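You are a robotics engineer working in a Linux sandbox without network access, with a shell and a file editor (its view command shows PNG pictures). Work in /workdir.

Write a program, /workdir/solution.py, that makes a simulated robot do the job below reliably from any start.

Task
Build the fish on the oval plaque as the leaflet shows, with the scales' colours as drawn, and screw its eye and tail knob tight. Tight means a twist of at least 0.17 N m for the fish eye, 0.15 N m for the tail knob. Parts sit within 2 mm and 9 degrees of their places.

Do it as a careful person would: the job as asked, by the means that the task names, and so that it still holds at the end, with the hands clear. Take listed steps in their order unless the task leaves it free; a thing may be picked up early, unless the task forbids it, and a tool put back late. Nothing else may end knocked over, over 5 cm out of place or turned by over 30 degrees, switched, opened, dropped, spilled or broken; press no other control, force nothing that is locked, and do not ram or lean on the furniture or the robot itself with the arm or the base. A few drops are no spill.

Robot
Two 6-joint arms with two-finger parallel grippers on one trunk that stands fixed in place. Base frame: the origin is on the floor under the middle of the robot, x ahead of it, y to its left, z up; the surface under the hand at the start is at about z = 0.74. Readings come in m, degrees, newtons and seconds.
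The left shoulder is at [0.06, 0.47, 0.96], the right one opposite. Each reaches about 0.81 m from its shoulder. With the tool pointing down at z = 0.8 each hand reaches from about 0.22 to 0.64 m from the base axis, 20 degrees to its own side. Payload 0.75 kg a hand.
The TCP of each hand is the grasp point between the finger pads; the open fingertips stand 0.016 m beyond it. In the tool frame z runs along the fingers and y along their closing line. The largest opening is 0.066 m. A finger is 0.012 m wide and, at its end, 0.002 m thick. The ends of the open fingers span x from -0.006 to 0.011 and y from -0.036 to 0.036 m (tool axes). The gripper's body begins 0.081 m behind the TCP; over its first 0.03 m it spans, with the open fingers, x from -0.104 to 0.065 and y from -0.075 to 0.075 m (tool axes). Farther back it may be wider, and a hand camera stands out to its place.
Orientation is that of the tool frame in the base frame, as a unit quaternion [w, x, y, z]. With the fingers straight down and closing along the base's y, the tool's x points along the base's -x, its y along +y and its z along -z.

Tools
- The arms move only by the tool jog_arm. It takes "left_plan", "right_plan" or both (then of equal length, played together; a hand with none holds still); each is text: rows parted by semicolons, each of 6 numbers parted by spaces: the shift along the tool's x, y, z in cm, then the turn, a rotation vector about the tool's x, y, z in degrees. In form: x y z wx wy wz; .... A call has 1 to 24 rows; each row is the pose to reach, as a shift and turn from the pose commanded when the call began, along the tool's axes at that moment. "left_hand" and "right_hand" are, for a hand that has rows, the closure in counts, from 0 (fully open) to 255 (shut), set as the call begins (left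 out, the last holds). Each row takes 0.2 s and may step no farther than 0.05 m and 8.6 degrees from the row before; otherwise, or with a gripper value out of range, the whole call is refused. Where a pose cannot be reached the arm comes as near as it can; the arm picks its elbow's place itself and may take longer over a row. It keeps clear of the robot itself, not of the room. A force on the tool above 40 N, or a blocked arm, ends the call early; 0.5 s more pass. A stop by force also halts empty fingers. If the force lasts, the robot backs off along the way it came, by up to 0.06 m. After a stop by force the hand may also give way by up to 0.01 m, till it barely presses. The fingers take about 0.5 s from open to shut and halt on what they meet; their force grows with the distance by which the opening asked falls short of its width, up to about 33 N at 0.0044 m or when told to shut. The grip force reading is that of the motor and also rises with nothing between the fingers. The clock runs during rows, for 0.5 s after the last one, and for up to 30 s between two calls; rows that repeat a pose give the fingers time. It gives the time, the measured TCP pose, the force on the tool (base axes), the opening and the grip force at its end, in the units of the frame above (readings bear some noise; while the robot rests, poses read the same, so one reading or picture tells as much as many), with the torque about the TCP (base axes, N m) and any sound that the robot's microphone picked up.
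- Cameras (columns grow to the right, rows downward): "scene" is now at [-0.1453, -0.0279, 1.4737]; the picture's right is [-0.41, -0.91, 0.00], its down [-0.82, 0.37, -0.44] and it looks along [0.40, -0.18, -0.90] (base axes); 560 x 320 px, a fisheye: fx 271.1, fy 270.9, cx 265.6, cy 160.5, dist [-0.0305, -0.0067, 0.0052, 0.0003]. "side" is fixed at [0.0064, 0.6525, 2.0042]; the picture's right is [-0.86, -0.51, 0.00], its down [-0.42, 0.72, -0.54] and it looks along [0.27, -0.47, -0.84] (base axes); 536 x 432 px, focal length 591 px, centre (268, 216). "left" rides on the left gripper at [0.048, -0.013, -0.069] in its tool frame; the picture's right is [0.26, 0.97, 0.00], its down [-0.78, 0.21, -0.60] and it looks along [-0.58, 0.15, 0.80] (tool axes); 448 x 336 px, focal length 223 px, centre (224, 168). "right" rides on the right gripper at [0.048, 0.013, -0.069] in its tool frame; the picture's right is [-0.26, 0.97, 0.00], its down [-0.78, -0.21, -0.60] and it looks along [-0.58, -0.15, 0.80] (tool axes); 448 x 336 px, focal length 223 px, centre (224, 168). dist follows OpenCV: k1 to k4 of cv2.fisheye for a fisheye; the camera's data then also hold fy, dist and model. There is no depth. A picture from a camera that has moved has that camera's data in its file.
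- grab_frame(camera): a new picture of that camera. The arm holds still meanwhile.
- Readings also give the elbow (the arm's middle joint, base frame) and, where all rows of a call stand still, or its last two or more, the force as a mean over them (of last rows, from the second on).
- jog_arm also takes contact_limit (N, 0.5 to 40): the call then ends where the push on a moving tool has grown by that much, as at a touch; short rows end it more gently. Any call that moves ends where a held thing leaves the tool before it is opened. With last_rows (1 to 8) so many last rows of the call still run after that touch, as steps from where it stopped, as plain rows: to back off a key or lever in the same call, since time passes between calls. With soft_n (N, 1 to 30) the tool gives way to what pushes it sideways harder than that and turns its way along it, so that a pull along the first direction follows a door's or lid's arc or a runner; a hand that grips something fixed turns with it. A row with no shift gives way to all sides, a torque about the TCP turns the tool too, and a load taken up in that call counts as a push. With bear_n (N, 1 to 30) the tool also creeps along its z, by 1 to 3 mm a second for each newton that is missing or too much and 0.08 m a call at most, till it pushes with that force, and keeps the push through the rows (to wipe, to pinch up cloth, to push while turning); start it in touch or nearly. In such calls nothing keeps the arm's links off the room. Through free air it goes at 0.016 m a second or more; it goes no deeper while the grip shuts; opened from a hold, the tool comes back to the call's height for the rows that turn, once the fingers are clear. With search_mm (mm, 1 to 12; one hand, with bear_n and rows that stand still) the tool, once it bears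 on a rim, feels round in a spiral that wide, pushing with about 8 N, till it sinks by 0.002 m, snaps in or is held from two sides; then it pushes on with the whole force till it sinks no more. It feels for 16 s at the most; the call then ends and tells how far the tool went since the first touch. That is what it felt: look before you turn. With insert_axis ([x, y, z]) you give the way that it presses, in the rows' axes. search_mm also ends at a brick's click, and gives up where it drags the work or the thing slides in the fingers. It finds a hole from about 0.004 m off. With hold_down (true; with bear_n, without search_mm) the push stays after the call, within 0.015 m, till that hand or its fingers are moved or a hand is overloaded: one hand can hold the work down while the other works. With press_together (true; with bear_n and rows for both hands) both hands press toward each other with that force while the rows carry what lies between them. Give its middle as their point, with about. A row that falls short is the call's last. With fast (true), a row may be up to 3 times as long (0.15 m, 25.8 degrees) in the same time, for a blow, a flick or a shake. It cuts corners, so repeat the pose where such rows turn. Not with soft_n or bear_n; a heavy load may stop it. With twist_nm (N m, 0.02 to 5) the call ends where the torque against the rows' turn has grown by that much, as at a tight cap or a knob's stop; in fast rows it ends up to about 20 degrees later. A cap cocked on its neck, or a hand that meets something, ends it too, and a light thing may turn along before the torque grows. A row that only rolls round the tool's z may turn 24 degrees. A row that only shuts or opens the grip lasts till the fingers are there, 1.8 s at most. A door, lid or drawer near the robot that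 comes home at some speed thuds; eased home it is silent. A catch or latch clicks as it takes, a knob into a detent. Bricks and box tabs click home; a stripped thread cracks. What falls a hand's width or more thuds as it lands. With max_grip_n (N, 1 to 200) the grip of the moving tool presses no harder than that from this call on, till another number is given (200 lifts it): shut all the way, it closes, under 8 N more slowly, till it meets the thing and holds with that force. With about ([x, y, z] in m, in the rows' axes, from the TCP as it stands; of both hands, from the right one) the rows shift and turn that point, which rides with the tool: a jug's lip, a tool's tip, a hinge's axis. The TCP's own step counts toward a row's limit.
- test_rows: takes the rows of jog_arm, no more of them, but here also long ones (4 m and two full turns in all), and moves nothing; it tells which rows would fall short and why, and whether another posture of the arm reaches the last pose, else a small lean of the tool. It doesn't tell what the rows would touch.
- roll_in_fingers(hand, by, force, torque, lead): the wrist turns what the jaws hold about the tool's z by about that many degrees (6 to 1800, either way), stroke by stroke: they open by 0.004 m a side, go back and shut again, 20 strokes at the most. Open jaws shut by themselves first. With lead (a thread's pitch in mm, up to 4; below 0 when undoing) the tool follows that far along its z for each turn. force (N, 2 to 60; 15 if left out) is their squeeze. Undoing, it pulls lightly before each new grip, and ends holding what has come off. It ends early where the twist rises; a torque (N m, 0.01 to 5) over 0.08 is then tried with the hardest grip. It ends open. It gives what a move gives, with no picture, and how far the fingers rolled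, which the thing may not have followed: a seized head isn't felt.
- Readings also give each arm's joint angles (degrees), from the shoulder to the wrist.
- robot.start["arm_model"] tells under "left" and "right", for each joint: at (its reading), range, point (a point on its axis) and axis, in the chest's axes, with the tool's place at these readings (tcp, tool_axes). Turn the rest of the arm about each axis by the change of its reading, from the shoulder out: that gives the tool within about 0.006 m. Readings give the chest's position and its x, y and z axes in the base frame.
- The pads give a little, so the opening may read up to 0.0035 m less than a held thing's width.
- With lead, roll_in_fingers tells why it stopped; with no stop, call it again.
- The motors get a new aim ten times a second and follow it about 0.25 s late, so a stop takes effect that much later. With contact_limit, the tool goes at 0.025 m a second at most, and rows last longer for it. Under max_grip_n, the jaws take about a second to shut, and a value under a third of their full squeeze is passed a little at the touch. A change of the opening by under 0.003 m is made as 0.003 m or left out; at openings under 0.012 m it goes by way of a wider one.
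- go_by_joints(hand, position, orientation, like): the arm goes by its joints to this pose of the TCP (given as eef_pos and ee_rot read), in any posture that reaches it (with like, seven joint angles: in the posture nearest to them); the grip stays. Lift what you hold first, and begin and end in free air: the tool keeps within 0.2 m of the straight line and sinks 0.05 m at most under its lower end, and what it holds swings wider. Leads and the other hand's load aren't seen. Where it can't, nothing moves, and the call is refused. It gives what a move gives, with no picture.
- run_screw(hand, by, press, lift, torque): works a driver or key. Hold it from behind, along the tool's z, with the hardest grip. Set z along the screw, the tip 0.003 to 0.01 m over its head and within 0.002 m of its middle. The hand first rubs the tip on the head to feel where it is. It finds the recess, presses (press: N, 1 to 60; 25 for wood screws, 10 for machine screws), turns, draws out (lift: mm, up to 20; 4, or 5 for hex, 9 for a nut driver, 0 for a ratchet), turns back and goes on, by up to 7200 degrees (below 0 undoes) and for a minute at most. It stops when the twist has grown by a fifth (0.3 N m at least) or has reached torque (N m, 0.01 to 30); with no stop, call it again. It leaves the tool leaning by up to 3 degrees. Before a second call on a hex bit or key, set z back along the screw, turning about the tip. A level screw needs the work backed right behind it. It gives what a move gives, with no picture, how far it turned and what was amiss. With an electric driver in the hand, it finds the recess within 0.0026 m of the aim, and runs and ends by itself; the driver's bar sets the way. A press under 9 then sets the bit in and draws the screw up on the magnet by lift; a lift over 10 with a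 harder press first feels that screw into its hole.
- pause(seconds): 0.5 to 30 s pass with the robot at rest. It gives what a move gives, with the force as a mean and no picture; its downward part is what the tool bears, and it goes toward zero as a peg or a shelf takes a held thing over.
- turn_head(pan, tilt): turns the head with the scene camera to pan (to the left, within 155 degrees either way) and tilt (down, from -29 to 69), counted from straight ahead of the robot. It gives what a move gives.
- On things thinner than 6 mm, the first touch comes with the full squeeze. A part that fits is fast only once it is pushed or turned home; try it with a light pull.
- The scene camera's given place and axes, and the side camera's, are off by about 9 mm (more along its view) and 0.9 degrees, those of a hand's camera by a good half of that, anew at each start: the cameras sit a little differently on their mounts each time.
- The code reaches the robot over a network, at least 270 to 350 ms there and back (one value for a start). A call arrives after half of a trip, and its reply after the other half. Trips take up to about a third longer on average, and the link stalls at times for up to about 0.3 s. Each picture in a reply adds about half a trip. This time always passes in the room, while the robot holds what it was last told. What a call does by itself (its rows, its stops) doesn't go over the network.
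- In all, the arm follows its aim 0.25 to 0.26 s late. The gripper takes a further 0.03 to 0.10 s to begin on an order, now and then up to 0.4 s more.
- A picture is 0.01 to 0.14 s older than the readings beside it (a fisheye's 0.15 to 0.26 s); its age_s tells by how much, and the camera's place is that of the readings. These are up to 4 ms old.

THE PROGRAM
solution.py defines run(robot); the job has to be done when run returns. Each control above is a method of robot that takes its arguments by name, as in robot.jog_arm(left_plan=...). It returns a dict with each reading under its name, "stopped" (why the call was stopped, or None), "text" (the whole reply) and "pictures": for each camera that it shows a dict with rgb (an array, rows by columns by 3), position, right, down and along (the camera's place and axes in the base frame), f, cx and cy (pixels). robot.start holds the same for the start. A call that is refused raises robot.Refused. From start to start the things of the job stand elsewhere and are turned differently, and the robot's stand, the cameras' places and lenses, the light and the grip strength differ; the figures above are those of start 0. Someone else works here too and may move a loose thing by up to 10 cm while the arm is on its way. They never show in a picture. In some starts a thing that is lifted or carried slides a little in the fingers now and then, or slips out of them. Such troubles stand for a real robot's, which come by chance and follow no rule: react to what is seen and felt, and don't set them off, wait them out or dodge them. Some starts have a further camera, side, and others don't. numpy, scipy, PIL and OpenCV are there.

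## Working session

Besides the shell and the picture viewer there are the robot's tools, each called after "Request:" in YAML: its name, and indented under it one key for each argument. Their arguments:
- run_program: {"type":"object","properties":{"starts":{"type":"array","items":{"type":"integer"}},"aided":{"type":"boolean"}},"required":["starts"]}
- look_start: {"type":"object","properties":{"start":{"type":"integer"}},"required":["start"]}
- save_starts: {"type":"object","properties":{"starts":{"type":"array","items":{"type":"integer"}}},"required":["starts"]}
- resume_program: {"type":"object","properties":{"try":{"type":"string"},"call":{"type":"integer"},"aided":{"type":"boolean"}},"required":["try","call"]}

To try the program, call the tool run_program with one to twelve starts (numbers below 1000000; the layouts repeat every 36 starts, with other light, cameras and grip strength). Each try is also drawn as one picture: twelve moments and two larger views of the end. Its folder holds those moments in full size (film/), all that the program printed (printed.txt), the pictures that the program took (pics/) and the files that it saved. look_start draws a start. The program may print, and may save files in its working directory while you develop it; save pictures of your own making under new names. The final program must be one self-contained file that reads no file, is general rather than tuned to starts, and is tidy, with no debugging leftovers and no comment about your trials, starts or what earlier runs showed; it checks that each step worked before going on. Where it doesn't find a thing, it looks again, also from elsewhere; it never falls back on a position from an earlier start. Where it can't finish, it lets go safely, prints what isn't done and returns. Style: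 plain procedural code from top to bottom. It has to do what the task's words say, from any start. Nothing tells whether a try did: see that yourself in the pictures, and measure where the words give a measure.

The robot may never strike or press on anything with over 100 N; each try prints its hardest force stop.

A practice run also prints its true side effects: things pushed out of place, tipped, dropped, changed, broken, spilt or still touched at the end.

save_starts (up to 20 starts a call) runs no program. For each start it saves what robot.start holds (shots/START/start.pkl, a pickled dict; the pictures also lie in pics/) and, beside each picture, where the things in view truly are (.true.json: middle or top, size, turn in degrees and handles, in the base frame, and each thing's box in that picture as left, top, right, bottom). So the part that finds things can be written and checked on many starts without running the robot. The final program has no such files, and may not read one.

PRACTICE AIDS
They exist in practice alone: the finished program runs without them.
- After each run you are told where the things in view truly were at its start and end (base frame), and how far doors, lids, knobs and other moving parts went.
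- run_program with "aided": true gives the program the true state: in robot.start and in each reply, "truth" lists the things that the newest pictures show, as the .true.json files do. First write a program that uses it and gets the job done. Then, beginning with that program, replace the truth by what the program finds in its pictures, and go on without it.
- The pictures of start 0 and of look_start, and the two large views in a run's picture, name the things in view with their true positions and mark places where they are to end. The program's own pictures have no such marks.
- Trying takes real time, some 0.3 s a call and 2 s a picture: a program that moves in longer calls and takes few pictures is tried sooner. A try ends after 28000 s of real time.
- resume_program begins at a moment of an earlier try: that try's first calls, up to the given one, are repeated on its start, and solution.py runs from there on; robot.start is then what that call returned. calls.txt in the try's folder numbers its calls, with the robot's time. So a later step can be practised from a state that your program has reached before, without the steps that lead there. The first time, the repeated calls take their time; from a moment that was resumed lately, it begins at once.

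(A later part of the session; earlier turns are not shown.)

```bash
cd /workdir && ls && wc -l src/*.py dev/*.py && cat mk.sh && cat dev/x1.py && cat dev/wrap.py
```

```text
__pycache__
dev
mk.sh
mont.py
pics
runs
shots
solution.py
src
start0
stats.py
v
    80 src/10_geo.py
    50 src/15_kin.py
   150 src/20_shapes.py
   116 src/30_fit.py
    57 src/35_fingers.py
    82 src/40_filter.py
   174 src/45_detect.py
   125 src/50_move.py
   147 src/55_survey.py
    99 src/60_plan.py
    84 dev/ba.py
    14 dev/d1.py
    17 dev/e1.py
    19 dev/e2.py
    25 dev/e3.py
    28 dev/e4.py
    25 dev/e5.py
    16 dev/k1.py
    24 dev/lib.py
    13 dev/s1.py
    15 dev/s2.py
     5 dev/s3.py
    27 dev/s4.py
    35 dev/s5.py
    24 dev/s6.py
    16 dev/s7.py
    16 dev/s8.py
   145 dev/shapes.py
    25 dev/t1.py
     8 dev/t2.py
    17 dev/t3.py
    16 dev/t4.py
    32 dev/t5.py
    30 dev/t6.py
    47 dev/t7.py
     6 dev/t8.py
     9 dev/v1.py
    47 dev/wrap.py
    60 dev/x1.py
    91 dev/xlib.py
  2016 total
#!/bin/bash
# usage: mk.sh [experiment]
cd /workdir
(echo "import os; os.environ['OPENBLAS_NUM_THREADS']='1'"; cat src/*.py $1 dev/wrap.py) > solution.py
python3 -m py_compile solution.py
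def in_hand(job, arm, view, part, held, loose=1.0):
    R = np.kron(np.eye(2), held[:3, :3].T)
    J = np.eye(6); J[:3, 3:] = np.cross(np.eye(3), [0, 0, part.kind.tip_height])
    spread = J @ R @ np.diag(np.array([.002, .001, .002, 3 * DEG, 6 * DEG, 6 * DEG]) ** 2) @ R.T @ J.T
    fit = fit_shape(view, part.kind.shape, inv(arm.mount) @ held, spread, [(4, 1.2), (2, 1.2), (1, 1)])
    dbg('   sd', np.sqrt(np.diag(np.linalg.inv(fit.information + np.linalg.inv(spread)))) * U)
    return arm.mount @ fit.T

def run(robot):
    job = new_job(robot)
    survey(job)
    job.leaflet = leaflet_front(job); job.spot_efforts = spot_efforts(job)
    snapshot(job, 'survey.pkl')
    for t in job.things: dbg(name_of(t), t.sightings, t.T[:3, 3] * 1e3, round(yaw_of(t.T)))
    dbg(job.known.x[:6], job.known.x[21:27])
    z = PLAQUE_TOP * MM
    steps = [(FIN, 'brass', pose(rot_z(a), [x * MM, y * MM, z]), .006) for x, y, a in FIN_PEGS] + [(TAIL, 'brass', shift(TAIL_STUD[0] * MM, 0, z), .027)]
    steps += [(SCALE, c, shift(x * MM, y * MM, z), .006) for x, y, c in SCALE_PEGS[:3]]
    for kind, colour, seat, entry in steps:
        c = [t for t in job.things if t.kind is kind and t.colour == colour and not t.fitted and t.sightings > 0]
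        part = min(c, key=lambda t: norm(t.T[:3, 3] - [.3, 0, .74]))
        for hop in range(3):
            plan = plan_move(job, part, seat); arm = plan.arm
            dbg('=====', name_of(part), part.T[:2, 3], arm.hand, plan.cost, 'q', inverse(arm.hand, part.T @ plan.grasp), plan.relay is not None and plan.relay[:2, 3])
            if not np.isfinite(plan.cost): break
            make_room(job, arm)
            travel(job, arm, raised(part.T @ plan.grasp, .04), OPEN)
            loosen(job.known, part, .004, 5)
            if not track_part(job, look(job, arm), part): dbg('LOST'); break
            dbg('truth', truth_of(job, part), part.T[:3, 3] * 1e3)
            for h in (.015, 0):
                steer(job, arm, raised(part.T @ plan.grasp, h), kind.grip_width + .018)
                dbg('err', gap(raised(part.T @ plan.grasp, h), tool_pose(job, arm)) * U)
            look(job, arm)
            set_fingers(job, arm, 0)
            held = inv(tool_pose(job, arm)) @ part.T
            dbg('grip', opening(job, arm), job.reading[arm.hand + '_gripper_force'])
            held = in_hand(job, arm, look(job, arm), part, held)
            rise(job, arm)
            held = in_hand(job, arm, look(job, arm), part, held)
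            dbg('lifted', opening(job, arm), truth_of(job, part), (tool_pose(job, arm) @ held)[:3, 3] * 1e3)
            goal = lambda: job.plaque.T @ seat if plan.relay is None else plan.relay
            e = entry if plan.relay is None else 0
            travel(job, arm, raised(goal(), e + .022) @ inv(held))
            for h in (e + .01, e + .003, 0.0, -.004) if e else (.008, -.001):
                v = look(job, arm); held = in_hand(job, arm, v, part, held)
                if e: track_plaque(job, v, free=v.free & ~grow(paint(v, kind.shape, inv(arm.mount) @ held), 6))
                dbg('off', gap(goal(), tool_pose(job, arm) @ held) * U, truth_of(job, part, goal()))
                steer(job, arm, raised(goal(), h) @ inv(held), stride=.003)
                dbg('to %.0f' % (h * 1e3), gap(goal(), tool_pose(job, arm) @ held) * U, job.reading[arm.hand + '_wrist_force'])
            held = in_hand(job, arm, look(job, arm), part, held)
            dbg('off', gap(goal(), tool_pose(job, arm) @ held) * U, truth_of(job, part, goal()))
            set_fingers(job, arm, kind.grip_width + .01)
            rise(job, arm)
            part.T = goal(); part.fitted = plan.relay is None; loosen(job.known, part, .003, 5, .003, 4)
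            v = look(job, arm)
            if e: track_plaque(job, v)
            track_part(job, v, part)
            dbg('RESULT', gap(goal(), part.T) * U, truth_of(job, part), truth_of(job, job.plaque))
            if part.fitted: break

# ---- development logging
import pickle as _pk, time as _tm, traceback as _tb, copy as _cp
np.set_printoptions(suppress=True, linewidth=200, precision=2)
U = np.array([1e3, 1e3, 1e3, 1 / DEG, 1 / DEG, 1 / DEG])
_F = open('log.bin', 'wb'); _N = [0]; _TR = [None]; _D = open('dbg.txt', 'w')
def dbg(*a): print(_N[0], *a, file=_D, flush=True)
def rec(**k): _pk.dump(dict(k, n=_N[0]), _F); _F.flush()
_ask = ask
def ask(job, control, **arguments):
    _N[0] += 1
    try: r = _ask(job, control, **arguments)
    except job.robot.Refused as e:
        dbg('REFUSED', control, e, arguments); raise
    if r.get('truth'): _TR[0] = r['truth']
    if r['stopped']: dbg('STOPPED', control, r['stopped'])
    rec(what='call', name=control, k=arguments, r={k: v for k, v in r.items() if k != 'pictures'}, before={h: a.command for h, a in job.arms.items()})
    return r
_look = look
def look(job, arm):
    v = _look(job, arm); v.n = _N[0]
    rec(what='view', view=dict(vars(v), rgb=v.rgb.astype('u1'), free=None), C=camera_pose(job.known, v))
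    return v
_fit = fit_shape
def fit_shape(view, shape, T0, spread, levels, start=None, free=None):
    f = _fit(view, shape, T0, spread, levels, start, free)
    who = _tb.extract_stack(limit=2)[0].name
    if who not in ('find_parts', 'find_plaque'):
        name = [k.name for k in LOOSE_KINDS + [PLAQUE] if k.shape is shape]
        rec(what='fit', who=who, view=view.n, kind=name and name[0], T0=T0, spread=spread, fit=f and dict(vars(f)))
        dbg('  fit', who, view.n, name and name[0], f and '%.2f strain %.1f x %s' % (f.score, f.strain, f.x * U))
    return f
def snapshot(job, name):
    _pk.dump(dict(known=job.known, arms=job.arms, table=job.table, paper=job.paper, things=[dict(vars(t), kind=t.kind.name) for t in job.things]), open(name, 'wb'))
def truth_of(job, part, T=None):
    if not _TR[0]: return None
    T = part.T if T is None else T
    off = {'scale': -5.3, 'fin': -13.7, 'tail': 25, 'plaque': 12}.get(part.kind.name, 0)
    c = [t for t in _TR[0] if part.kind.name in t['name'] and (part.kind is not SCALE or part.colour in t['name'])]
    t = min(c, key=lambda t: norm(np.array(t['centre'][:2]) - T[:2, 3]), default=None)
    if t is None or norm(np.array(t['centre'][:2]) - T[:2, 3]) > .04: return None
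    return (pose(rot_z(t['yaw']), t['centre'][:2] + [t['foot_top_z'][0]]) @ shift(off * MM, 0, 0))[:3, 3] * 1e3, t['yaw'], t['tilt'], t['foot_top_z']
_run = run
def run(robot):
    t = _tm.time()
    try: _run(robot)
    finally: print('real %.0f s, cpu %.0f s' % (_tm.time() - t, _tm.process_time()))
```

```bash
cd /workdir && ls runs/010_start1 runs/010_start13 && cat runs/010_start1/dbg.txt | cut -c1-220 | head -150
```

```text
runs/010_start1:
calls.txt
dbg.txt
film
film.png
log.bin
pics
printed.txt
solution.py
survey.pkl

runs/010_start13:
calls.txt
dbg.txt
film
film.png
log.bin
pics
printed.txt
solution.py
survey.pkl
34   fit track_plaque 17 plaque 0.70 strain 1.5 x [0.67 0.76 0.03 0.28 2.46 0.7 ]
36   fit track_plaque 36 plaque 0.80 strain 28.3 x [-0.3   1.52 -4.31 -1.9   0.91 -2.07]
38   fit track_plaque 38 plaque 0.82 strain 11.0 x [-1.95 -4.34 -1.34 -1.12  0.66 -0.58]
40   fit track_plaque 40 plaque 0.86 strain 4.6 x [ 1.26 -5.83  0.15 -0.45 -0.   -0.33]
42   fit track_plaque 42 plaque 0.80 strain 7.5 x [-1.67 -2.3  -0.24 -0.81  0.08 -0.23]
44   fit track_plaque 44 plaque 0.81 strain 2.0 x [-0.12 -1.    0.29  0.08 -0.09  0.03]
44   fit track_part 17 scale 0.95 strain 2.7 x [-0.35  0.91 -3.79  0.57  0.16 -0.36]
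44   fit track_part 17 scale 0.85 strain 0.0 x [0.95 0.57 0.08 0.04 0.08 0.15]
44   fit track_part 17 tail knob 0.71 strain 0.0 x [ 0.02 -0.11 -0.2   0.01 -0.01  1.74]
44   fit track_part 19 scale 0.92 strain 1.1 x [-1.77  1.32  1.63  0.13  0.19  0.31]
44   fit track_part 21 scale 0.81 strain 0.2 x [-2.03  1.11 -1.08  0.07  0.16 -0.02]
44   fit track_part 23 tail 0.79 strain 0.5 x [-0.72 -1.17  1.   -0.04  0.32 -0.12]
44   fit track_part 23 fin 0.67 strain 0.6 x [-2.16 -4.32  1.41 -0.24  0.1  -1.14]
44   fit track_part 25 head 0.86 strain 1.5 x [ 0.15 -0.02 -1.12 -0.25 -0.38 -0.02]
44   fit track_part 25 tail 0.82 strain 0.6 x [ 1.71 -0.36  0.33 -0.03 -0.1   0.02]
44   fit track_part 25 fin 0.76 strain 0.2 x [-2.9  -4.    0.47 -0.08 -0.01 -2.25]
44   fit track_part 27 tail 0.80 strain 1.1 x [ 2.3  -0.16  0.14 -0.09 -0.22 -0.03]
44   fit track_part 27 head 0.76 strain 1.9 x [ 0.85 -0.29 -0.18  0.01 -0.1  -0.14]
44   fit track_part 27 tail knob 0.64 strain 1.4 x [-4.68 -3.65  0.27 -0.07  0.1  -0.83]
44   fit track_part 29 eye 0.92 strain 0.4 x [ 1.02 -1.81 -0.98 -0.24 -0.12 -2.14]
44   fit track_part 29 fin 0.82 strain 0.3 x [-1.35 -0.28 -0.23 -0.02  0.03  0.78]
44   fit track_part 29 fin 0.78 strain 0.4 x [-0.48 -0.43  0.48 -0.11 -0.09 -0.26]
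44   fit track_part 29 fin 0.69 strain 0.1 x [ 1.48  3.24 -0.07  0.12  0.03  0.43]
44   fit track_part 29 tail knob 0.60 strain 5.1 x [-0.61  3.38  2.83  0.45  0.07 -0.2 ]
44   fit track_part 31 head 0.89 strain 6.9 x [-0.23  2.94 -2.73  0.51  0.12  0.3 ]
44   fit track_part 31 fin 0.80 strain 1.3 x [ 0.29  1.14  0.38 -0.08 -0.04 -0.06]
44   fit track_part 31 fin 0.75 strain 1.7 x [ 0.26  0.99  0.24 -0.03  0.01 -0.38]
44   fit track_part 33 fin 0.77 strain 1.3 x [-2.2  -0.56  0.47 -0.19  0.11 -0.09]
44   fit track_part 33 tail 0.75 strain 2.8 x [ 0.78  0.78  1.55 -0.11 -0.1  -0.03]
44   fit track_part 4 scale 0.96 strain 1.8 x [ 1.29 -0.93  9.98  0.78 -0.51  0.84]
44   fit track_part 4 scale 0.94 strain 5.1 x [14.02 -1.81 -5.32 -1.04 -0.27  1.16]
44   fit track_part 4 scale 0.88 strain 1.1 x [-0.27 -1.32 -1.21  0.03 -0.1  -0.9 ]
44   fit track_part 4 scale 0.83 strain 0.5 x [-1.09  0.57 -0.93  0.15  0.23  0.49]
44   fit track_part 4 scale 0.84 strain 0.3 x [ 2.12 -1.44  0.92  0.07  0.19  1.  ]
44   fit track_part 4 scale 0.80 strain 0.1 x [-0.8  -0.16 -0.39 -0.19  0.09 -0.11]
44   fit track_part 4 scale 0.81 strain 0.6 x [ 0.04 -0.58 -1.65 -0.48  0.17 -4.56]
44   fit track_part 6 scale 0.96 strain 3.8 x [-2.26 -0.54  2.77  0.49  0.36 -1.74]
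44   fit track_part 6 scale 0.93 strain 4.9 x [-4.03 -2.62  0.82 -0.07 -0.41 -0.51]
44   fit track_part 6 scale 0.86 strain 1.7 x [ 0.32  0.72 -1.96  0.44 -0.13 -0.12]
44   fit track_part 6 scale 0.81 strain 0.8 x [ 0.49  0.41 -0.38  0.    0.15 -0.02]
44   fit track_part 6 scale 0.81 strain 0.5 x [-0.45  2.82 -1.    0.27 -0.13 -2.54]
44   fit track_part 6 scale 0.82 strain 1.2 x [ 0.41 -0.53 -0.8  -0.32  0.11  1.22]
44   fit track_part 8 scale 0.85 strain 3.1 x [ 0.12 -1.26 -2.59  0.45 -0.14 -0.12]
44   fit track_part 8 scale 0.84 strain 0.4 x [-0.2   0.23 -0.8  -0.25  0.12 -0.76]
44   fit track_part 8 scale 0.83 strain 1.2 x [-1.38 -0.97 -1.43  0.36  0.02 -0.54]
44   fit track_part 8 scale 0.82 strain 0.6 x [-0.24  0.62 -0.67  0.06  0.13 -7.01]
44   fit track_part 10 scale 0.85 strain 1.5 x [-0.64 -0.7  -1.66  0.12  0.14 -3.49]
44   fit track_part 10 scale 0.83 strain 1.5 x [-0.79 -0.69  1.66 -0.01  0.31  0.24]
44   fit track_part 12 scale 0.92 strain 0.8 x [-1.32 -0.04  0.31 -0.01  0.01 -0.13]
44   fit track_part 12 scale 0.86 strain 1.7 x [-0.6   0.62 -1.03  0.05  0.08  0.52]
44   fit track_part 12 scale 0.81 strain 0.8 x [-0.02 -0.59  0.25 -0.04 -0.01 -0.14]
44   fit track_part 14 scale 0.89 strain 1.0 x [ 0.55 -1.42 -0.49 -0.1  -0.21 -0.23]
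44   fit track_part 14 scale 0.87 strain 2.3 x [-1.43 -0.32  0.17 -0.12 -0.05 -0.01]
44   fit track_part 14 scale 0.86 strain 1.7 x [ 0.03 -1.03  0.07 -0.02 -0.13  0.34]
44   fit track_part 14 scale 0.80 strain 0.5 x [ 0.3  -0.12  0.27 -0.02  0.   -0.62]
44 plaque 0 [ 372.8  -266.13  740.  ] -90
44 white scale 2 [268.54  47.77 739.87] 167
44 red scale 2 [260.11 -25.99 739.71] -104
44 tail knob 3 [ 237.38 -463.38  740.28] 4
44 white scale 2 [396.83 -19.09 740.15] -92
44 teal scale 3 [546.96  77.43 740.07] 80
44 tail 4 [ 533.12 -555.88  740.3 ] 68
44 fin 4 [ 500.55 -741.08  740.06] 40
44 head 3 [ 354.35 -543.74  739.26] 155
44 fin 3 [ 389.7  -747.53  740.08] 24
44 eye 1 [ 216.66 -555.28  739.96] -5
44 fin 1 [ 542.84 -601.51  739.97] -70
44 white scale 3 [398.57 140.43 740.47] -110
44 red scale 2 [331.63  97.15 739.89] 89
44 red scale 2 [235.14 123.43 740.12] -19
44 red scale 1 [329.21  29.16 739.97] -63
44 teal scale 3 [467.24 117.31 739.99] -74
44 red scale 2 [336.54 228.06 739.94] -139
44 red scale 4 [419.21 268.02 739.89] 160
44 teal scale 4 [488.77 251.77 739.84] 63
44 [-0.89  0.15 -0.08  1.5  -0.22 -1.48] [ 0.67 -0.23  0.15 -3.2   0.53  0.45]
44 ===== fin [ 0.54 -0.6 ] right 0.005832959860616811 q [-15.58  44.72  79.27   0.07  55.95  54.68] False
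47   fit track_part 47 fin 0.35 strain 1.1 x [ 0.32  0.07  0.93 -0.17  0.25 -1.49]
47 LOST
47 ===== fin [ 0.54 -0.6 ] right 0.005832959860616811 q [-15.58  44.72  79.27   0.07  55.95  54.68] False
50   fit track_part 50 fin 0.34 strain 2.3 x [-0.17  0.01  1.92  0.    0.24 -1.52]
50 LOST
50 ===== tail [ 0.53 -0.56] right 0.006420510735906961 q [-10.65  41.2   86.3   -0.1   52.57 101.37] False
53   fit track_part 53 tail 0.88 strain 4.8 x [-2.42 -2.33 -2.67  0.   -0.24  0.15]
53 truth (array([ 540.37, -553.82,  740.  ]), 68.0, 0, [0.74, 0.756]) [ 533.78 -558.32  740.07]
54 err [ 0.7  -2.54  1.82  0.56 -0.28  0.21]
55 err [-0.42  0.46 -1.01 -0.1   0.19 -0.  ]
57 grip 0.0218 33.2
58   fit in_hand 58 tail 0.79 strain 1.3 x [ 1.01  0.05 -1.45  1.92  0.61 -0.39]
58    sd [0.06 0.05 0.16 0.17 0.18 0.06]
60   fit in_hand 60 tail 0.58 strain 0.2 x [-0.16  0.16 -0.45 -0.65  0.07  0.26]
60    sd [0.08 0.1  0.24 0.36 0.23 0.1 ]
60 lifted 0.0218 (array([ 533.37, -553.82,  805.  ]), 68.0, 2, [0.805, 0.826]) [ 527.03 -557.54  804.04]
63   fit in_hand 63 tail 0.79 strain 0.8 x [ 0.78 -0.23  1.35  0.9   0.25  0.04]
63    sd [0.04 0.04 0.14 0.13 0.11 0.06]
63   fit track_plaque 63 plaque 0.88 strain 2.7 x [-0.7  -0.54  0.33 -0.18  0.35 -0.28]
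63 off [ 3.29 -3.17 47.16  0.75 -0.52  0.23] (array([ 370., -180.,  799.]), -90.0, 2, [0.799, 0.82])
64 to 37 [ 3.76 -4.12 32.61 -0.44 -0.84  0.37] [-7.0, -6.2, 0.5]
65   fit in_hand 65 tail 0.79 strain 0.0 x [ 0.04 -0.07 -0.1  -0.13 -0.31 -0.04]
65    sd [0.04 0.04 0.12 0.15 0.12 0.06]
65   fit track_plaque 65 plaque 0.88 strain 2.2 x [ 0.11 -0.19  0.21 -0.14  0.09  0.1 ]
65 off [ 3.66 -4.01 32.34 -0.49 -1.17  0.26] (array([ 369., -180.,  784.]), -90.0, 3, [0.784, 0.808])
66 to 30 [ 0.39  0.73 30.22 -0.33 -0.11 -0.1 ] [-6.7, -5.2, 0.4]
67   fit in_hand 67 tail 0.78 strain 0.0 x [ 0.05 -0.04  0.22  0.03 -0.07 -0.01]
67    sd [0.05 0.03 0.13 0.15 0.13 0.06]
67   fit track_plaque 67 plaque 0.86 strain 0.9 x [-0.2  -0.21  0.1  -0.08  0.09 -0.09]
67 off [ 0.56  0.74 30.33 -0.26 -0.23 -0.05] (array([ 374., -177.,  784.]), -90.0, 2, [0.784, 0.805])
68 STOPPED jog_arm stopped in row 11 (right hand): the force on the tool passed its limit at 45 N (the readings are from after the stop); the commanded pose is now the measured one
68 to 0 [-4.68  2.2  20.54  0.21  0.66 -0.18] [-1.9, -1.0, 3.4]
69   fit in_hand 69 tail 0.51 strain 4.9 x [ 1.71  0.32  3.83  0.8  -5.54 -0.33]
69    sd [0.06 0.16 0.24 0.53 0.27 0.25]
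69   fit track_plaque 69 plaque 0.89 strain 0.6 x [-0.24  0.34  0.02  0.03 -0.    0.07]
69 off [-2.78  2.28 24.34  0.94 -4.88 -0.58] (array([ 375., -175.,  756.]), -90.0, 17, [0.756, 0.804])
70 STOPPED jog_arm stopped in row 9 (right hand): the force on the tool passed its limit at 49 N (the readings are from after the stop); the commanded pose is now the measured one
70 to -4 [-3.25  1.73 24.11  0.63 -1.1  -0.33] [-3.7, -2.4, -0.3]
71   fit in_hand 71 tail 0.51 strain 0.0 x [-0.    0.02  0.38 -0.01 -0.08 -0.46]
71    sd [0.07 0.08 0.31 0.34 0.43 0.17]
71 off [-3.29  1.74 24.52  0.62 -1.17 -0.8 ] (array([ 375., -175.,  756.]), -90.0, 17, [0.756, 0.804])
74   fit track_plaque 74 plaque 0.78 strain 0.6 x [ 0.52 -0.39  0.01 -0.04 -0.15  0.06]
74   fit track_part 74 tail 0.77 strain 0.1 x [ 0.19 -0.2  -0.13 -0.59  0.7  -0.53]
74 RESULT [ 0.21 -0.18 -0.12 -0.59  0.7  -0.54] (array([ 375., -177.,  756.]), -90.0, 0, [0.756, 0.772]) (array([ 375., -260.,  740.]), -90.0, 0, [0.74, 0.788])
74 ===== teal scale [0.47 0.12] left 7.825611501537506 q [-41.06  51.43  64.43  -0.1   64.22  32.92] [0.39 0.04]
78   fit track_part 78 scale 0.83 strain 0.5 x [-1.2   0.53 -0.34 -0.15  0.37 -0.23]
78 truth (array([469.54, 119.09, 740.  ]), -74.0, 0, [0.74, 0.761]) [467.71 117.67 739.98]
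79 err [-0.39 -0.57  0.23  0.24  0.04 -0.1 ]
80 err [ 0.19 -0.16 -0.46  0.08 -0.01 -0.09]
82 grip 0.0115 33.2
83   fit in_hand 83 scale 0.76 strain 2.7 x [ 0.58 -0.68  2.05  0.68 -5.19  0.8 ]
83    sd [0.21 0.19 0.26 0.71 0.66 0.46]
85   fit in_hand 85 scale 0.65 strain 0.1 x [-0.08 -0.31  0.42 -0.94  0.09 -0.15]
85    sd [0.25 0.28 0.39 1.12 0.96 0.56]
85 lifted 0.0115 (array([464.45, 124.07, 798.  ]), -73.0, 2, [0.798, 0.821]) [462.07 121.07 801.61]
88   fit in_hand 88 scale 0.66 strain 1.3 x [-0.62 -0.9   0.16 -3.2   2.07 -1.21]
88    sd [0.29 0.21 0.45 0.77 1.22 0.6 ]
88 off [ 3.5  -0.93 17.09 -2.68  1.46 -1.09] (array([392. ,  44.7, 752. ]), 90.0, 4, [0.752, 0.777])
89 to 8 [ 1.13  3.2   4.74  0.17 -0.09 -0.21] [-7.0, 8.4, 1.8]
90   fit in_hand 90 scale 0.67 strain 1.2 x [-0.28  0.55 -1.78  0.89  2.49  0.41]
90    sd [0.24 0.26 0.43 0.94 0.91 0.69]
90 off [0.85 3.76 2.96 1.07 2.4  0.21] (array([388.09,  41.7 , 740.  ]), 91.0, 4, [0.74, 0.766])
91 to -1 [-1.33 -0.58  0.63  0.3  -0.06  0.22] [-3.1, 4.4, 4.6]
92   fit in_hand 92 scale 0.70 strain 0.2 x [ 0.19 -0.2   0.56 -0.46 -1.32 -0.24]
92    sd [0.25 0.24 0.38 0.94 0.99 0.75]
92 off [-1.14 -0.78  1.19 -0.15 -1.38 -0.02] (array([392.09,  39.7 , 739.  ]), 91.0, 2, [0.739, 0.762])
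95   fit track_part 95 scale 0.87 strain 0.3 x [-0.85  0.02 -1.21 -0.46 -0.51  1.03]
95 RESULT [-0.51 -0.02 -1.03 -0.45 -0.54  1.04] (array([391.09,  39.7 , 740.  ]), 91.0, 0, [0.74, 0.761]) (array([ 375., -260.,  740.]), -90.0, 0, [0.74, 0.788])
95 ===== teal scale [0.39 0.04] right 2.072052935015159 q [ 54.36  57.45  53.58   8.29  58.86 139.61] False
99   fit track_part 99 scale 0.21 strain 0.3 x [-0.91  0.2  -0.87  0.03  0.11  0.78]
99 LOST
99 ===== red scale [0.33 0.03] right 0.21909602934200387 q [ 61.95  57.97  51.31   0.01  70.74 -54.59] False
103   fit track_part 103 scale 0.80 strain 1.2 x [ 3.6  -0.77  1.02  0.06 -0.01  0.09]
```

```bash
cd /workdir && tail -n +151 runs/010_start1/dbg.txt | cut -c1-200; echo ------; grep -v 'fit track_part [0-9]* .*' runs/010_start13/dbg.txt | cut -c1-200 | grep -v ' sd '; grep -B1 LOST runs/010_start13/dbg.txt
```

```text
103 truth (array([331.59,  30.72, 740.  ]), -63.0, 0, [0.74, 0.761]) [329.3   26.07 740.04]
104 err [-0.68  0.08  0.85 -0.    0.02  0.11]
105 err [-0.93 -0.01 -0.97  0.    0.01 -0.01]
107 grip 0.0113 33.5
108   fit in_hand 108 scale 0.79 strain 2.5 x [ 1.49 -1.23  1.57 -1.21  0.9   1.52]
108    sd [0.1  0.13 0.35 0.57 0.69 0.28]
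110   fit in_hand 110 scale 0.87 strain 0.0 x [ 0.11  0.11  0.3  -0.02 -0.09  0.03]
110    sd [0.08 0.08 0.2  0.4  0.52 0.17]
110 lifted 0.0112 (array([327.51,  22.68, 794.  ]), -62.0, 2, [0.794, 0.818]) [326.69  17.28 797.21]
112   fit in_hand 112 scale 0.84 strain 0.7 x [-0.37  0.49  0.27  2.42  1.46 -0.05]
112    sd [0.06 0.12 0.25 0.49 0.43 0.25]
112   fit track_plaque 112 plaque 0.84 strain 1.6 x [-1.33 -1.21  0.3  -0.17  0.27 -0.24]
112 off [ 1.26  1.52 27.74  2.12  0.84 -0.06] (array([ 395. , -237.7,  780. ]), -90.0, 2, [0.78, 0.803])
113 to 16 [ 3.46 -4.77 11.52 -0.13 -0.11  0.46] [-6.4, -4.4, 0.6]
114   fit in_hand 114 scale 0.81 strain 0.4 x [ 0.12 -0.48  0.   -1.92 -0.28  0.41]
114    sd [0.06 0.11 0.26 0.49 0.44 0.2 ]
114   fit track_plaque 114 plaque 0.77 strain 1.1 x [-0.26 -0.35  0.2  -0.01  0.06 -0.05]
114 off [ 3.74 -5.02 11.39 -2.02 -0.42  0.9 ] (array([ 389. , -239.7,  764. ]), -90.0, 3, [0.764, 0.787])
115 to 9 [ 0.78 -0.23  9.   -0.53 -0.29 -0.23] [-4.2, -2.2, 1.5]
116   fit in_hand 116 scale 0.91 strain 0.0 x [ 0.02  0.02 -0.13 -0.06 -0.19 -0.08]
116    sd [0.06 0.1  0.27 0.45 0.45 0.16]
116   fit track_plaque 116 plaque 0.77 strain 1.3 x [-0.02  0.1   0.29  0.01  0.09  0.09]
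116 off [ 0.79 -0.34  8.67 -0.62 -0.5  -0.36] (array([ 394.09, -236.7 ,  762.  ]), -91.0, 2, [0.762, 0.785])
117 to 0 [-2.77  1.41  2.23  0.39  0.26 -0.08] [-0.7, -1.2, 3.2]
118   fit in_hand 118 scale 0.92 strain 0.0 x [-0.03  0.05 -0.06  0.49 -0.19 -0.01]
118    sd [0.06 0.09 0.22 0.38 0.4  0.17]
118   fit track_plaque 118 plaque 0.74 strain 1.1 x [-0.01 -0.43 -0.16 -0.02 -0.02  0.06]
118 off [-2.83  1.77  2.35  0.92  0.1  -0.12] (array([ 395.09, -233.7 ,  755.  ]), -91.0, 2, [0.755, 0.778])
119 to -4 [-2.83  1.99  1.99  0.85  0.31 -0.05] [-1.5, -0.5, 17.1]
120   fit in_hand 120 scale 0.92 strain 0.0 x [-0.08 -0.04  0.16 -0.02  0.59 -0.03]
120    sd [0.04 0.1  0.19 0.36 0.33 0.2 ]
120 off [-2.95  1.89  2.17  0.82  0.91 -0.08] (array([ 395. , -233.7,  755. ]), -90.0, 2, [0.755, 0.778])
123   fit track_plaque 123 plaque 0.86 strain 1.1 x [ 0.2   0.11 -0.03  0.01 -0.07 -0.17]
123   fit track_part 123 scale 0.90 strain 1.2 x [-2.58 -0.02  0.47 -0.01 -1.5   3.21]
123 RESULT [-2.57 -0.03  0.46 -0.   -1.5   3.22] (array([ 394.72, -233.71,  756.  ]), -87.0, 0, [0.756, 0.777]) (array([ 375., -260.,  740.]), -90.0, 0, [0.74, 0.788])
123 ===== red scale [ 0.26 -0.03] right 1.6465760719547946 q [ 66.15  41.65  84.1   -0.    54.26 -84.92] False
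125   fit track_part 125 scale 0.83 strain 4.0 x [ 4.32  1.99  1.56  0.11 -0.4   0.13]
125 truth None [260.58 -29.21 739.95]
126 err [-0.52  0.57 -0.    0.18 -0.13 -0.1 ]
127 err [-0.46  2.29  1.03 -0.32 -0.09 -0.21]
129 grip 0.0115 33.0
130   fit in_hand 130 scale 0.30 strain 2.3 x [ 1.84  0.73 -0.17  2.03 -1.58 -2.22]
130    sd [0.25 0.49 0.65 1.93 1.36 0.87]
132   fit in_hand 132 scale 0.27 strain 2.7 x [ 0.14  0.36 -3.14  0.41  0.85  0.71]
132    sd [0.42 0.25 0.81 1.25 1.75 0.89]
132 lifted 0.0115 None [259.97 -37.43 798.96]
134   fit in_hand 134 scale 0.61 strain 2.2 x [ 1.4   0.01  1.51 -1.69 -2.82  0.91]
134    sd [0.12 0.26 0.38 0.92 0.91 0.51]
134   fit track_plaque 134 plaque 0.83 strain 1.2 x [-0.77 -0.87 -0.17 -0.22  0.22 -0.24]
134 off [ 3.37  0.18 29.   -1.65 -3.24  1.02] None
135 to 16 [-0.08 -0.7  15.17 -0.11 -0.07  0.32] [1.1, 2.0, 2.9]
136   fit in_hand 136 scale 0.59 strain 2.3 x [-0.13 -0.01  2.39 -2.02  2.79  0.16]
136    sd [0.17 0.27 0.47 1.05 1.24 0.56]
136   fit track_plaque 136 plaque 0.80 strain 0.9 x [-0.29 -0.36  0.11 -0.08  0.05  0.02]
136 off [ 0.   -0.44 17.45 -2.09  2.69  0.47] None
137 to 9 [ 0.8   0.02  8.9  -0.19  0.08 -0.27] [-0.3, -1.6, 1.4]
138   fit in_hand 138 scale 0.75 strain 0.1 x [ 0.05  0.38 -0.5   1.37 -0.64 -0.29]
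138    sd [0.07 0.16 0.26 0.65 0.63 0.34]
138   fit track_plaque 138 plaque 0.81 strain 0.4 x [-0.21 -0.07  0.18  0.03  0.04  0.03]
138 off [ 1.    0.41  8.26  1.15 -0.58 -0.58] None
139 to 0 [ 1.03  0.36  5.54  0.73 -0.28 -0.2 ] [-7.4, -6.7, 19.3]
140   fit in_hand 140 scale 0.78 strain 0.1 x [ 0.25 -0.22  0.29 -1.04 -0.49  0.56]
140    sd [0.1  0.15 0.31 0.66 0.82 0.35]
140   fit track_plaque 140 plaque 0.78 strain 0.6 x [-0.13 -0.12 -0.06 -0.06  0.1  -0.  ]
140 off [ 1.36  0.19  5.85 -0.28 -0.82  0.36] None
141 to -4 [-4.19  2.56 -0.08  0.15  0.43  0.52] [-7.0, -5.8, 24.1]
142   fit in_hand 142 scale 0.79 strain 1.0 x [ 0.55 -0.71  0.32 -1.66 -2.58  0.37]
142    sd [0.12 0.16 0.23 0.61 0.84 0.34]
142 off [-3.67  1.82  0.24 -1.51 -2.15  0.89] None
145   fit track_plaque 145 plaque 0.86 strain 2.7 x [ 0.28 -0.23 -0.21 -0.25 -0.11 -0.08]
145   fit track_part 145 scale 0.82 strain 1.5 x [-2.86 -0.1   1.25  0.1  -0.91  3.42]
145 RESULT [-2.68 -0.13  1.22  0.11 -0.91  3.41] None (array([ 375., -260.,  740.]), -90.0, 0, [0.74, 0.788])
------
34   fit track_plaque 17 plaque 0.72 strain 1.0 x [-1.28 -0.42  0.54  0.81 -1.53  0.11]
36   fit track_plaque 36 plaque 0.85 strain 3.8 x [ 1.85 -6.5   2.13 -0.46  0.07 -0.47]
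38   fit track_plaque 38 plaque 0.83 strain 2.5 x [-0.47  0.17  0.49 -0.28 -0.05 -0.15]
40   fit track_plaque 40 plaque 0.84 strain 0.6 x [-0.18  1.    0.21  0.05 -0.04 -0.17]
42   fit track_plaque 42 plaque 0.83 strain 2.7 x [ 0.18 -1.06 -0.14 -0.26 -0.35  0.  ]
44   fit track_plaque 44 plaque 0.83 strain 1.3 x [ 1.18  0.47  0.44  0.16 -0.16 -0.07]
44 plaque 0 [ 392.16 -281.17  740.27] -86
44 white scale 3 [340.4  -40.13 740.01] 48
44 red scale 3 [206.07  60.34 739.99] -69
44 red scale 3 [236.46 144.57 739.98] -130
44 red scale 1 [275.6  -24.26 739.94] -100
44 fin 1 [ 318.54 -564.82  740.04] -164
44 teal scale 3 [315.42 106.03 739.91] 102
44 teal scale 5 [504.59 -29.53 740.08] -30
44 red scale 4 [440.97 100.55 739.8 ] 175
44 tail 5 [ 461.6  -548.61  740.27] -90
44 fin 1 [ 489.87 -505.59  740.05] 50
44 red scale 4 [514.35  36.96 739.98] 9
44 teal scale 4 [517.62 108.77 739.73] -107
44 fin 4 [ 407.85 -683.87  740.24] 84
44 tail knob 3 [ 466.48 -656.41  739.99] -3
44 head 3 [ 291.81 -606.89  739.11] 175
44 fin 3 [ 397.12 -788.74  740.24] 42
44 eye 1 [ 203.67 -706.2   740.02] -1
44 white scale 3 [341.88 185.68 740.13] 108
44 white scale 2 [210.33 233.82 740.17] -8
44 red scale 4 [408.95 181.99 740.07] -51
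44 teal scale 4 [487.05 271.88 739.94] -168
44 [ 1.49 -0.41  0.12 -3.18  2.49  3.68] [-0.69  0.02 -0.17  1.47 -0.06  1.08]
44 ===== fin [ 0.49 -0.51] right 0.005958715064500688 q [ -4.35  34.46  99.98  -0.03  45.5  -54.34] False
46 LOST
46 ===== fin [ 0.49 -0.51] right 0.005958715064500688 q [ -4.35  34.46  99.98  -0.03  45.5  -54.34] False
49 LOST
49 ===== tail [ 0.46 -0.55] right 0.011423776026554991 q [ -10.68   31.32  106.25    0.19   42.6  -100.79] False
52 truth (array([ 465., -550.,  740.]), -90.0, 0, [0.74, 0.756]) [ 465.27 -549.41  740.49]
53 err [-0.65  3.78  1.7  -0.61 -0.26 -0.38]
54 err [ 0.33 -0.    0.89 -0.07 -0.08  0.25]
56 grip 0.0217 28.8
57   fit in_hand 57 tail 0.76 strain 1.4 x [1.3  1.04 0.09 1.18 0.11 1.24]
59   fit in_hand 59 tail 0.51 strain 0.0 x [-0.05  0.09 -0.32  0.22 -0.12  0.03]
59 lifted 0.0217 (array([ 462.87, -548.98,  811.  ]), -88.0, 2, [0.811, 0.831]) [ 462.42 -549.75  813.23]
61   fit in_hand 61 tail 0.65 strain 0.3 x [ 0.31  0.07  0.95  0.01 -0.14  0.12]
61   fit track_plaque 61 plaque 0.85 strain 2.2 x [ 2.03 -1.02  0.67 -0.2  -0.41 -0.11]
61 off [ 0.08 -2.58 45.24 -0.57 -0.37  0.46] (array([ 381.18, -195.9 ,  798.  ]), -85.0, 2, [0.798, 0.818])
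62 to 37 [ 0.59 -0.03 36.8  -0.03 -0.03 -0.  ] [-1.1, 0.5, 1.8]
63   fit in_hand 63 tail 0.71 strain 0.0 x [0.05 0.05 0.01 0.37 0.   0.03]
63   fit track_plaque 63 plaque 0.85 strain 0.7 x [ 0.23  0.14  0.2   0.01  0.   -0.08]
63 off [ 0.51 -0.19 36.67  0.32 -0.04  0.08] (array([ 383.74, -196.94,  790.  ]), -86.0, 2, [0.79, 0.81])
64 to 30 [ 0.21  0.63 30.94  0.43 -0.06  0.13] [-0.2, 0.6, 0.5]
65   fit in_hand 65 tail 0.74 strain 0.0 x [-0.09  0.06 -0.12  0.08  0.07 -0.03]
65   fit track_plaque 65 plaque 0.77 strain 1.1 x [ 0.36  0.05 -0.2  -0.01 -0.11  0.02]
65 off [-0.08  0.66 31.06  0.51  0.07  0.08] (array([ 383.74, -196.94,  784.  ]), -86.0, 2, [0.784, 0.804])
66 to 0 [ 1.97 -0.24  2.58 -0.21 -0.2   0.07] [-7.4, -6.8, 11.4]
67   fit in_hand 67 tail 0.62 strain 0.4 x [-1.26 -0.05 -0.36  0.49  1.81 -0.46]
67   fit track_plaque 67 plaque 0.63 strain 1.3 x [ 0.2   0.13 -0.33  0.03  0.05 -0.08]
67 off [ 0.63 -0.49  2.42  0.24  1.56 -0.34] (array([ 383.74, -198.94,  754.  ]), -86.0, 4, [0.754, 0.78])
68 to -4 [ 0.43 -0.46 -0.05 -0.23  0.46 -0.48] [-14.4, -13.9, 21.1]
69   fit in_hand 69 tail 0.56 strain 0.3 x [ 0.36  0.18  0.68  1.21 -0.64  0.6 ]
69 off [ 0.88 -0.29  0.62  0.98 -0.2   0.12] (array([ 383.18, -197.9 ,  755.  ]), -85.0, 2, [0.755, 0.775])
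72   fit track_plaque 72 plaque 0.84 strain 0.5 x [-0.01 -0.23  0.34 -0.02 -0.05  0.04]
72 RESULT [ 0.29  1.1  -0.83 -0.72  1.23  1.64] (array([ 384.61, -198.86,  756.  ]), -84.0, 0, [0.756, 0.772]) (array([ 388.84, -280.97,  740.  ]), -86.0, 0, [0.74, 0.788])
72 ===== teal scale [0.32 0.11] right 3.930443111514053 q [ 60.68  57.22  56.6   20.47  49.52 128.  ] False
75 LOST
75 ===== red scale [ 0.28 -0.02] right 0.34719362619092936 q [ 64.4   43.39  80.56   0.    56.04 -30.39] False
79 truth None [281.44 -26.7  739.74]
80 err [-0.33  2.25  1.51 -0.21  0.59 -0.75]
81 err [-1.48  0.84  0.36  0.23 -0.44 -0.01]
83 grip 0.0117 28.8
84   fit in_hand 84 scale 0.78 strain 1.1 x [ 1.45 -0.33  0.95 -1.08 -1.14  2.55]
86   fit in_hand 86 scale 0.65 strain 3.5 x [ 0.43  0.91  1.11  4.9   1.35 -0.61]
86 lifted 0.0117 None [278.97 -33.91 809.38]
88   fit in_hand 88 scale 0.58 strain 2.1 x [ 1.23  0.07  0.89  0.33 -7.63  0.01]
88   fit track_plaque 88 plaque 0.86 strain 2.2 x [ 1.15  0.01  0.96 -0.08 -0.23 -0.07]
88 off [-0.16 -2.16 27.06  0.23 -7.71  0.34] None
89 to 16 [ 1.21  0.21 14.41 -0.12 -0.51 -0.19] [1.9, 1.2, 1.9]
90   fit in_hand 90 scale 0.59 strain 0.2 x [ 0.53  0.14 -0.11 -0.49 -1.78 -0.15]
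90   fit track_plaque 90 plaque 0.80 strain 0.5 x [ 0.43  0.1   0.19 -0.01 -0.04 -0.04]
90 off [ 1.4   0.25 14.18 -0.62 -2.26 -0.32] None
91 to 9 [-1.1  -0.06  9.07  0.    0.43  0.18] [0.7, 0.4, 2.3]
92   fit in_hand 92 scale 0.64 strain 0.3 x [-0.05 -0.15  0.62 -0.96  1.46  0.5 ]
92   fit track_plaque 92 plaque 0.81 strain 0.5 x [ 0.11 -0.05  0.11  0.01 -0.03 -0.09]
92 off [-1.2  -0.2   9.64 -0.96  1.89  0.74] None
93 to 0 [-0.99 -0.1   2.96 -0.09  0.18 -0.11] [-2.4, -0.8, 10.6]
94   fit in_hand 94 scale 0.68 strain 0.5 x [ 0.48 -0.26 -1.18 -1.03 -0.22  0.12]
94   fit track_plaque 94 plaque 0.74 strain 1.1 x [ 0.38  0.42 -0.09  0.03 -0.04  0.04]
94 off [-0.78 -0.69  1.87 -1.17  0.   -0.03] None
95 to -4 [-1.05 -0.43  0.55 -0.47  0.1  -0.17] [-7.6, -3.3, 24.2]
96   fit in_hand 96 scale 0.70 strain 0.2 x [ 0.42 -0.06  0.68  0.37 -1.86  0.36]
96 off [-0.58 -0.48  1.25 -0.11 -1.76  0.2 ] None
99   fit track_plaque 99 plaque 0.78 strain 1.3 x [-0.57 -0.44 -0.13 -0.02 -0.03 -0.02]
99 RESULT [-2.26 -0.44  1.48 -0.09 -0.7   0.69] None (array([ 388.84, -280.97,  740.  ]), -86.0, 0, [0.74, 0.788])
99 ===== red scale [0.21 0.06] right 5.3712981992152695 q [70.1  58.65 50.88 11.15 76.1  60.75] False
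101 LOST
46   fit track_part 46 fin 0.27 strain 1.4 x [-0.08 -4.15  0.24 -0.19  0.18 -2.43]
46 LOST
--
49   fit track_part 49 fin 0.28 strain 1.3 x [-0.34 -4.24  0.1  -0.16  0.17 -2.33]
49 LOST
--
75   fit track_part 75 scale 0.06 strain 0.4 x [ 1.43  2.42  0.31  0.07 -0.07 -0.22]
75 LOST
--
101   fit track_part 101 scale 0.25 strain 2.7 x [ 4.3   3.75  1.2   0.   -0.23  2.21]
101 LOST
```

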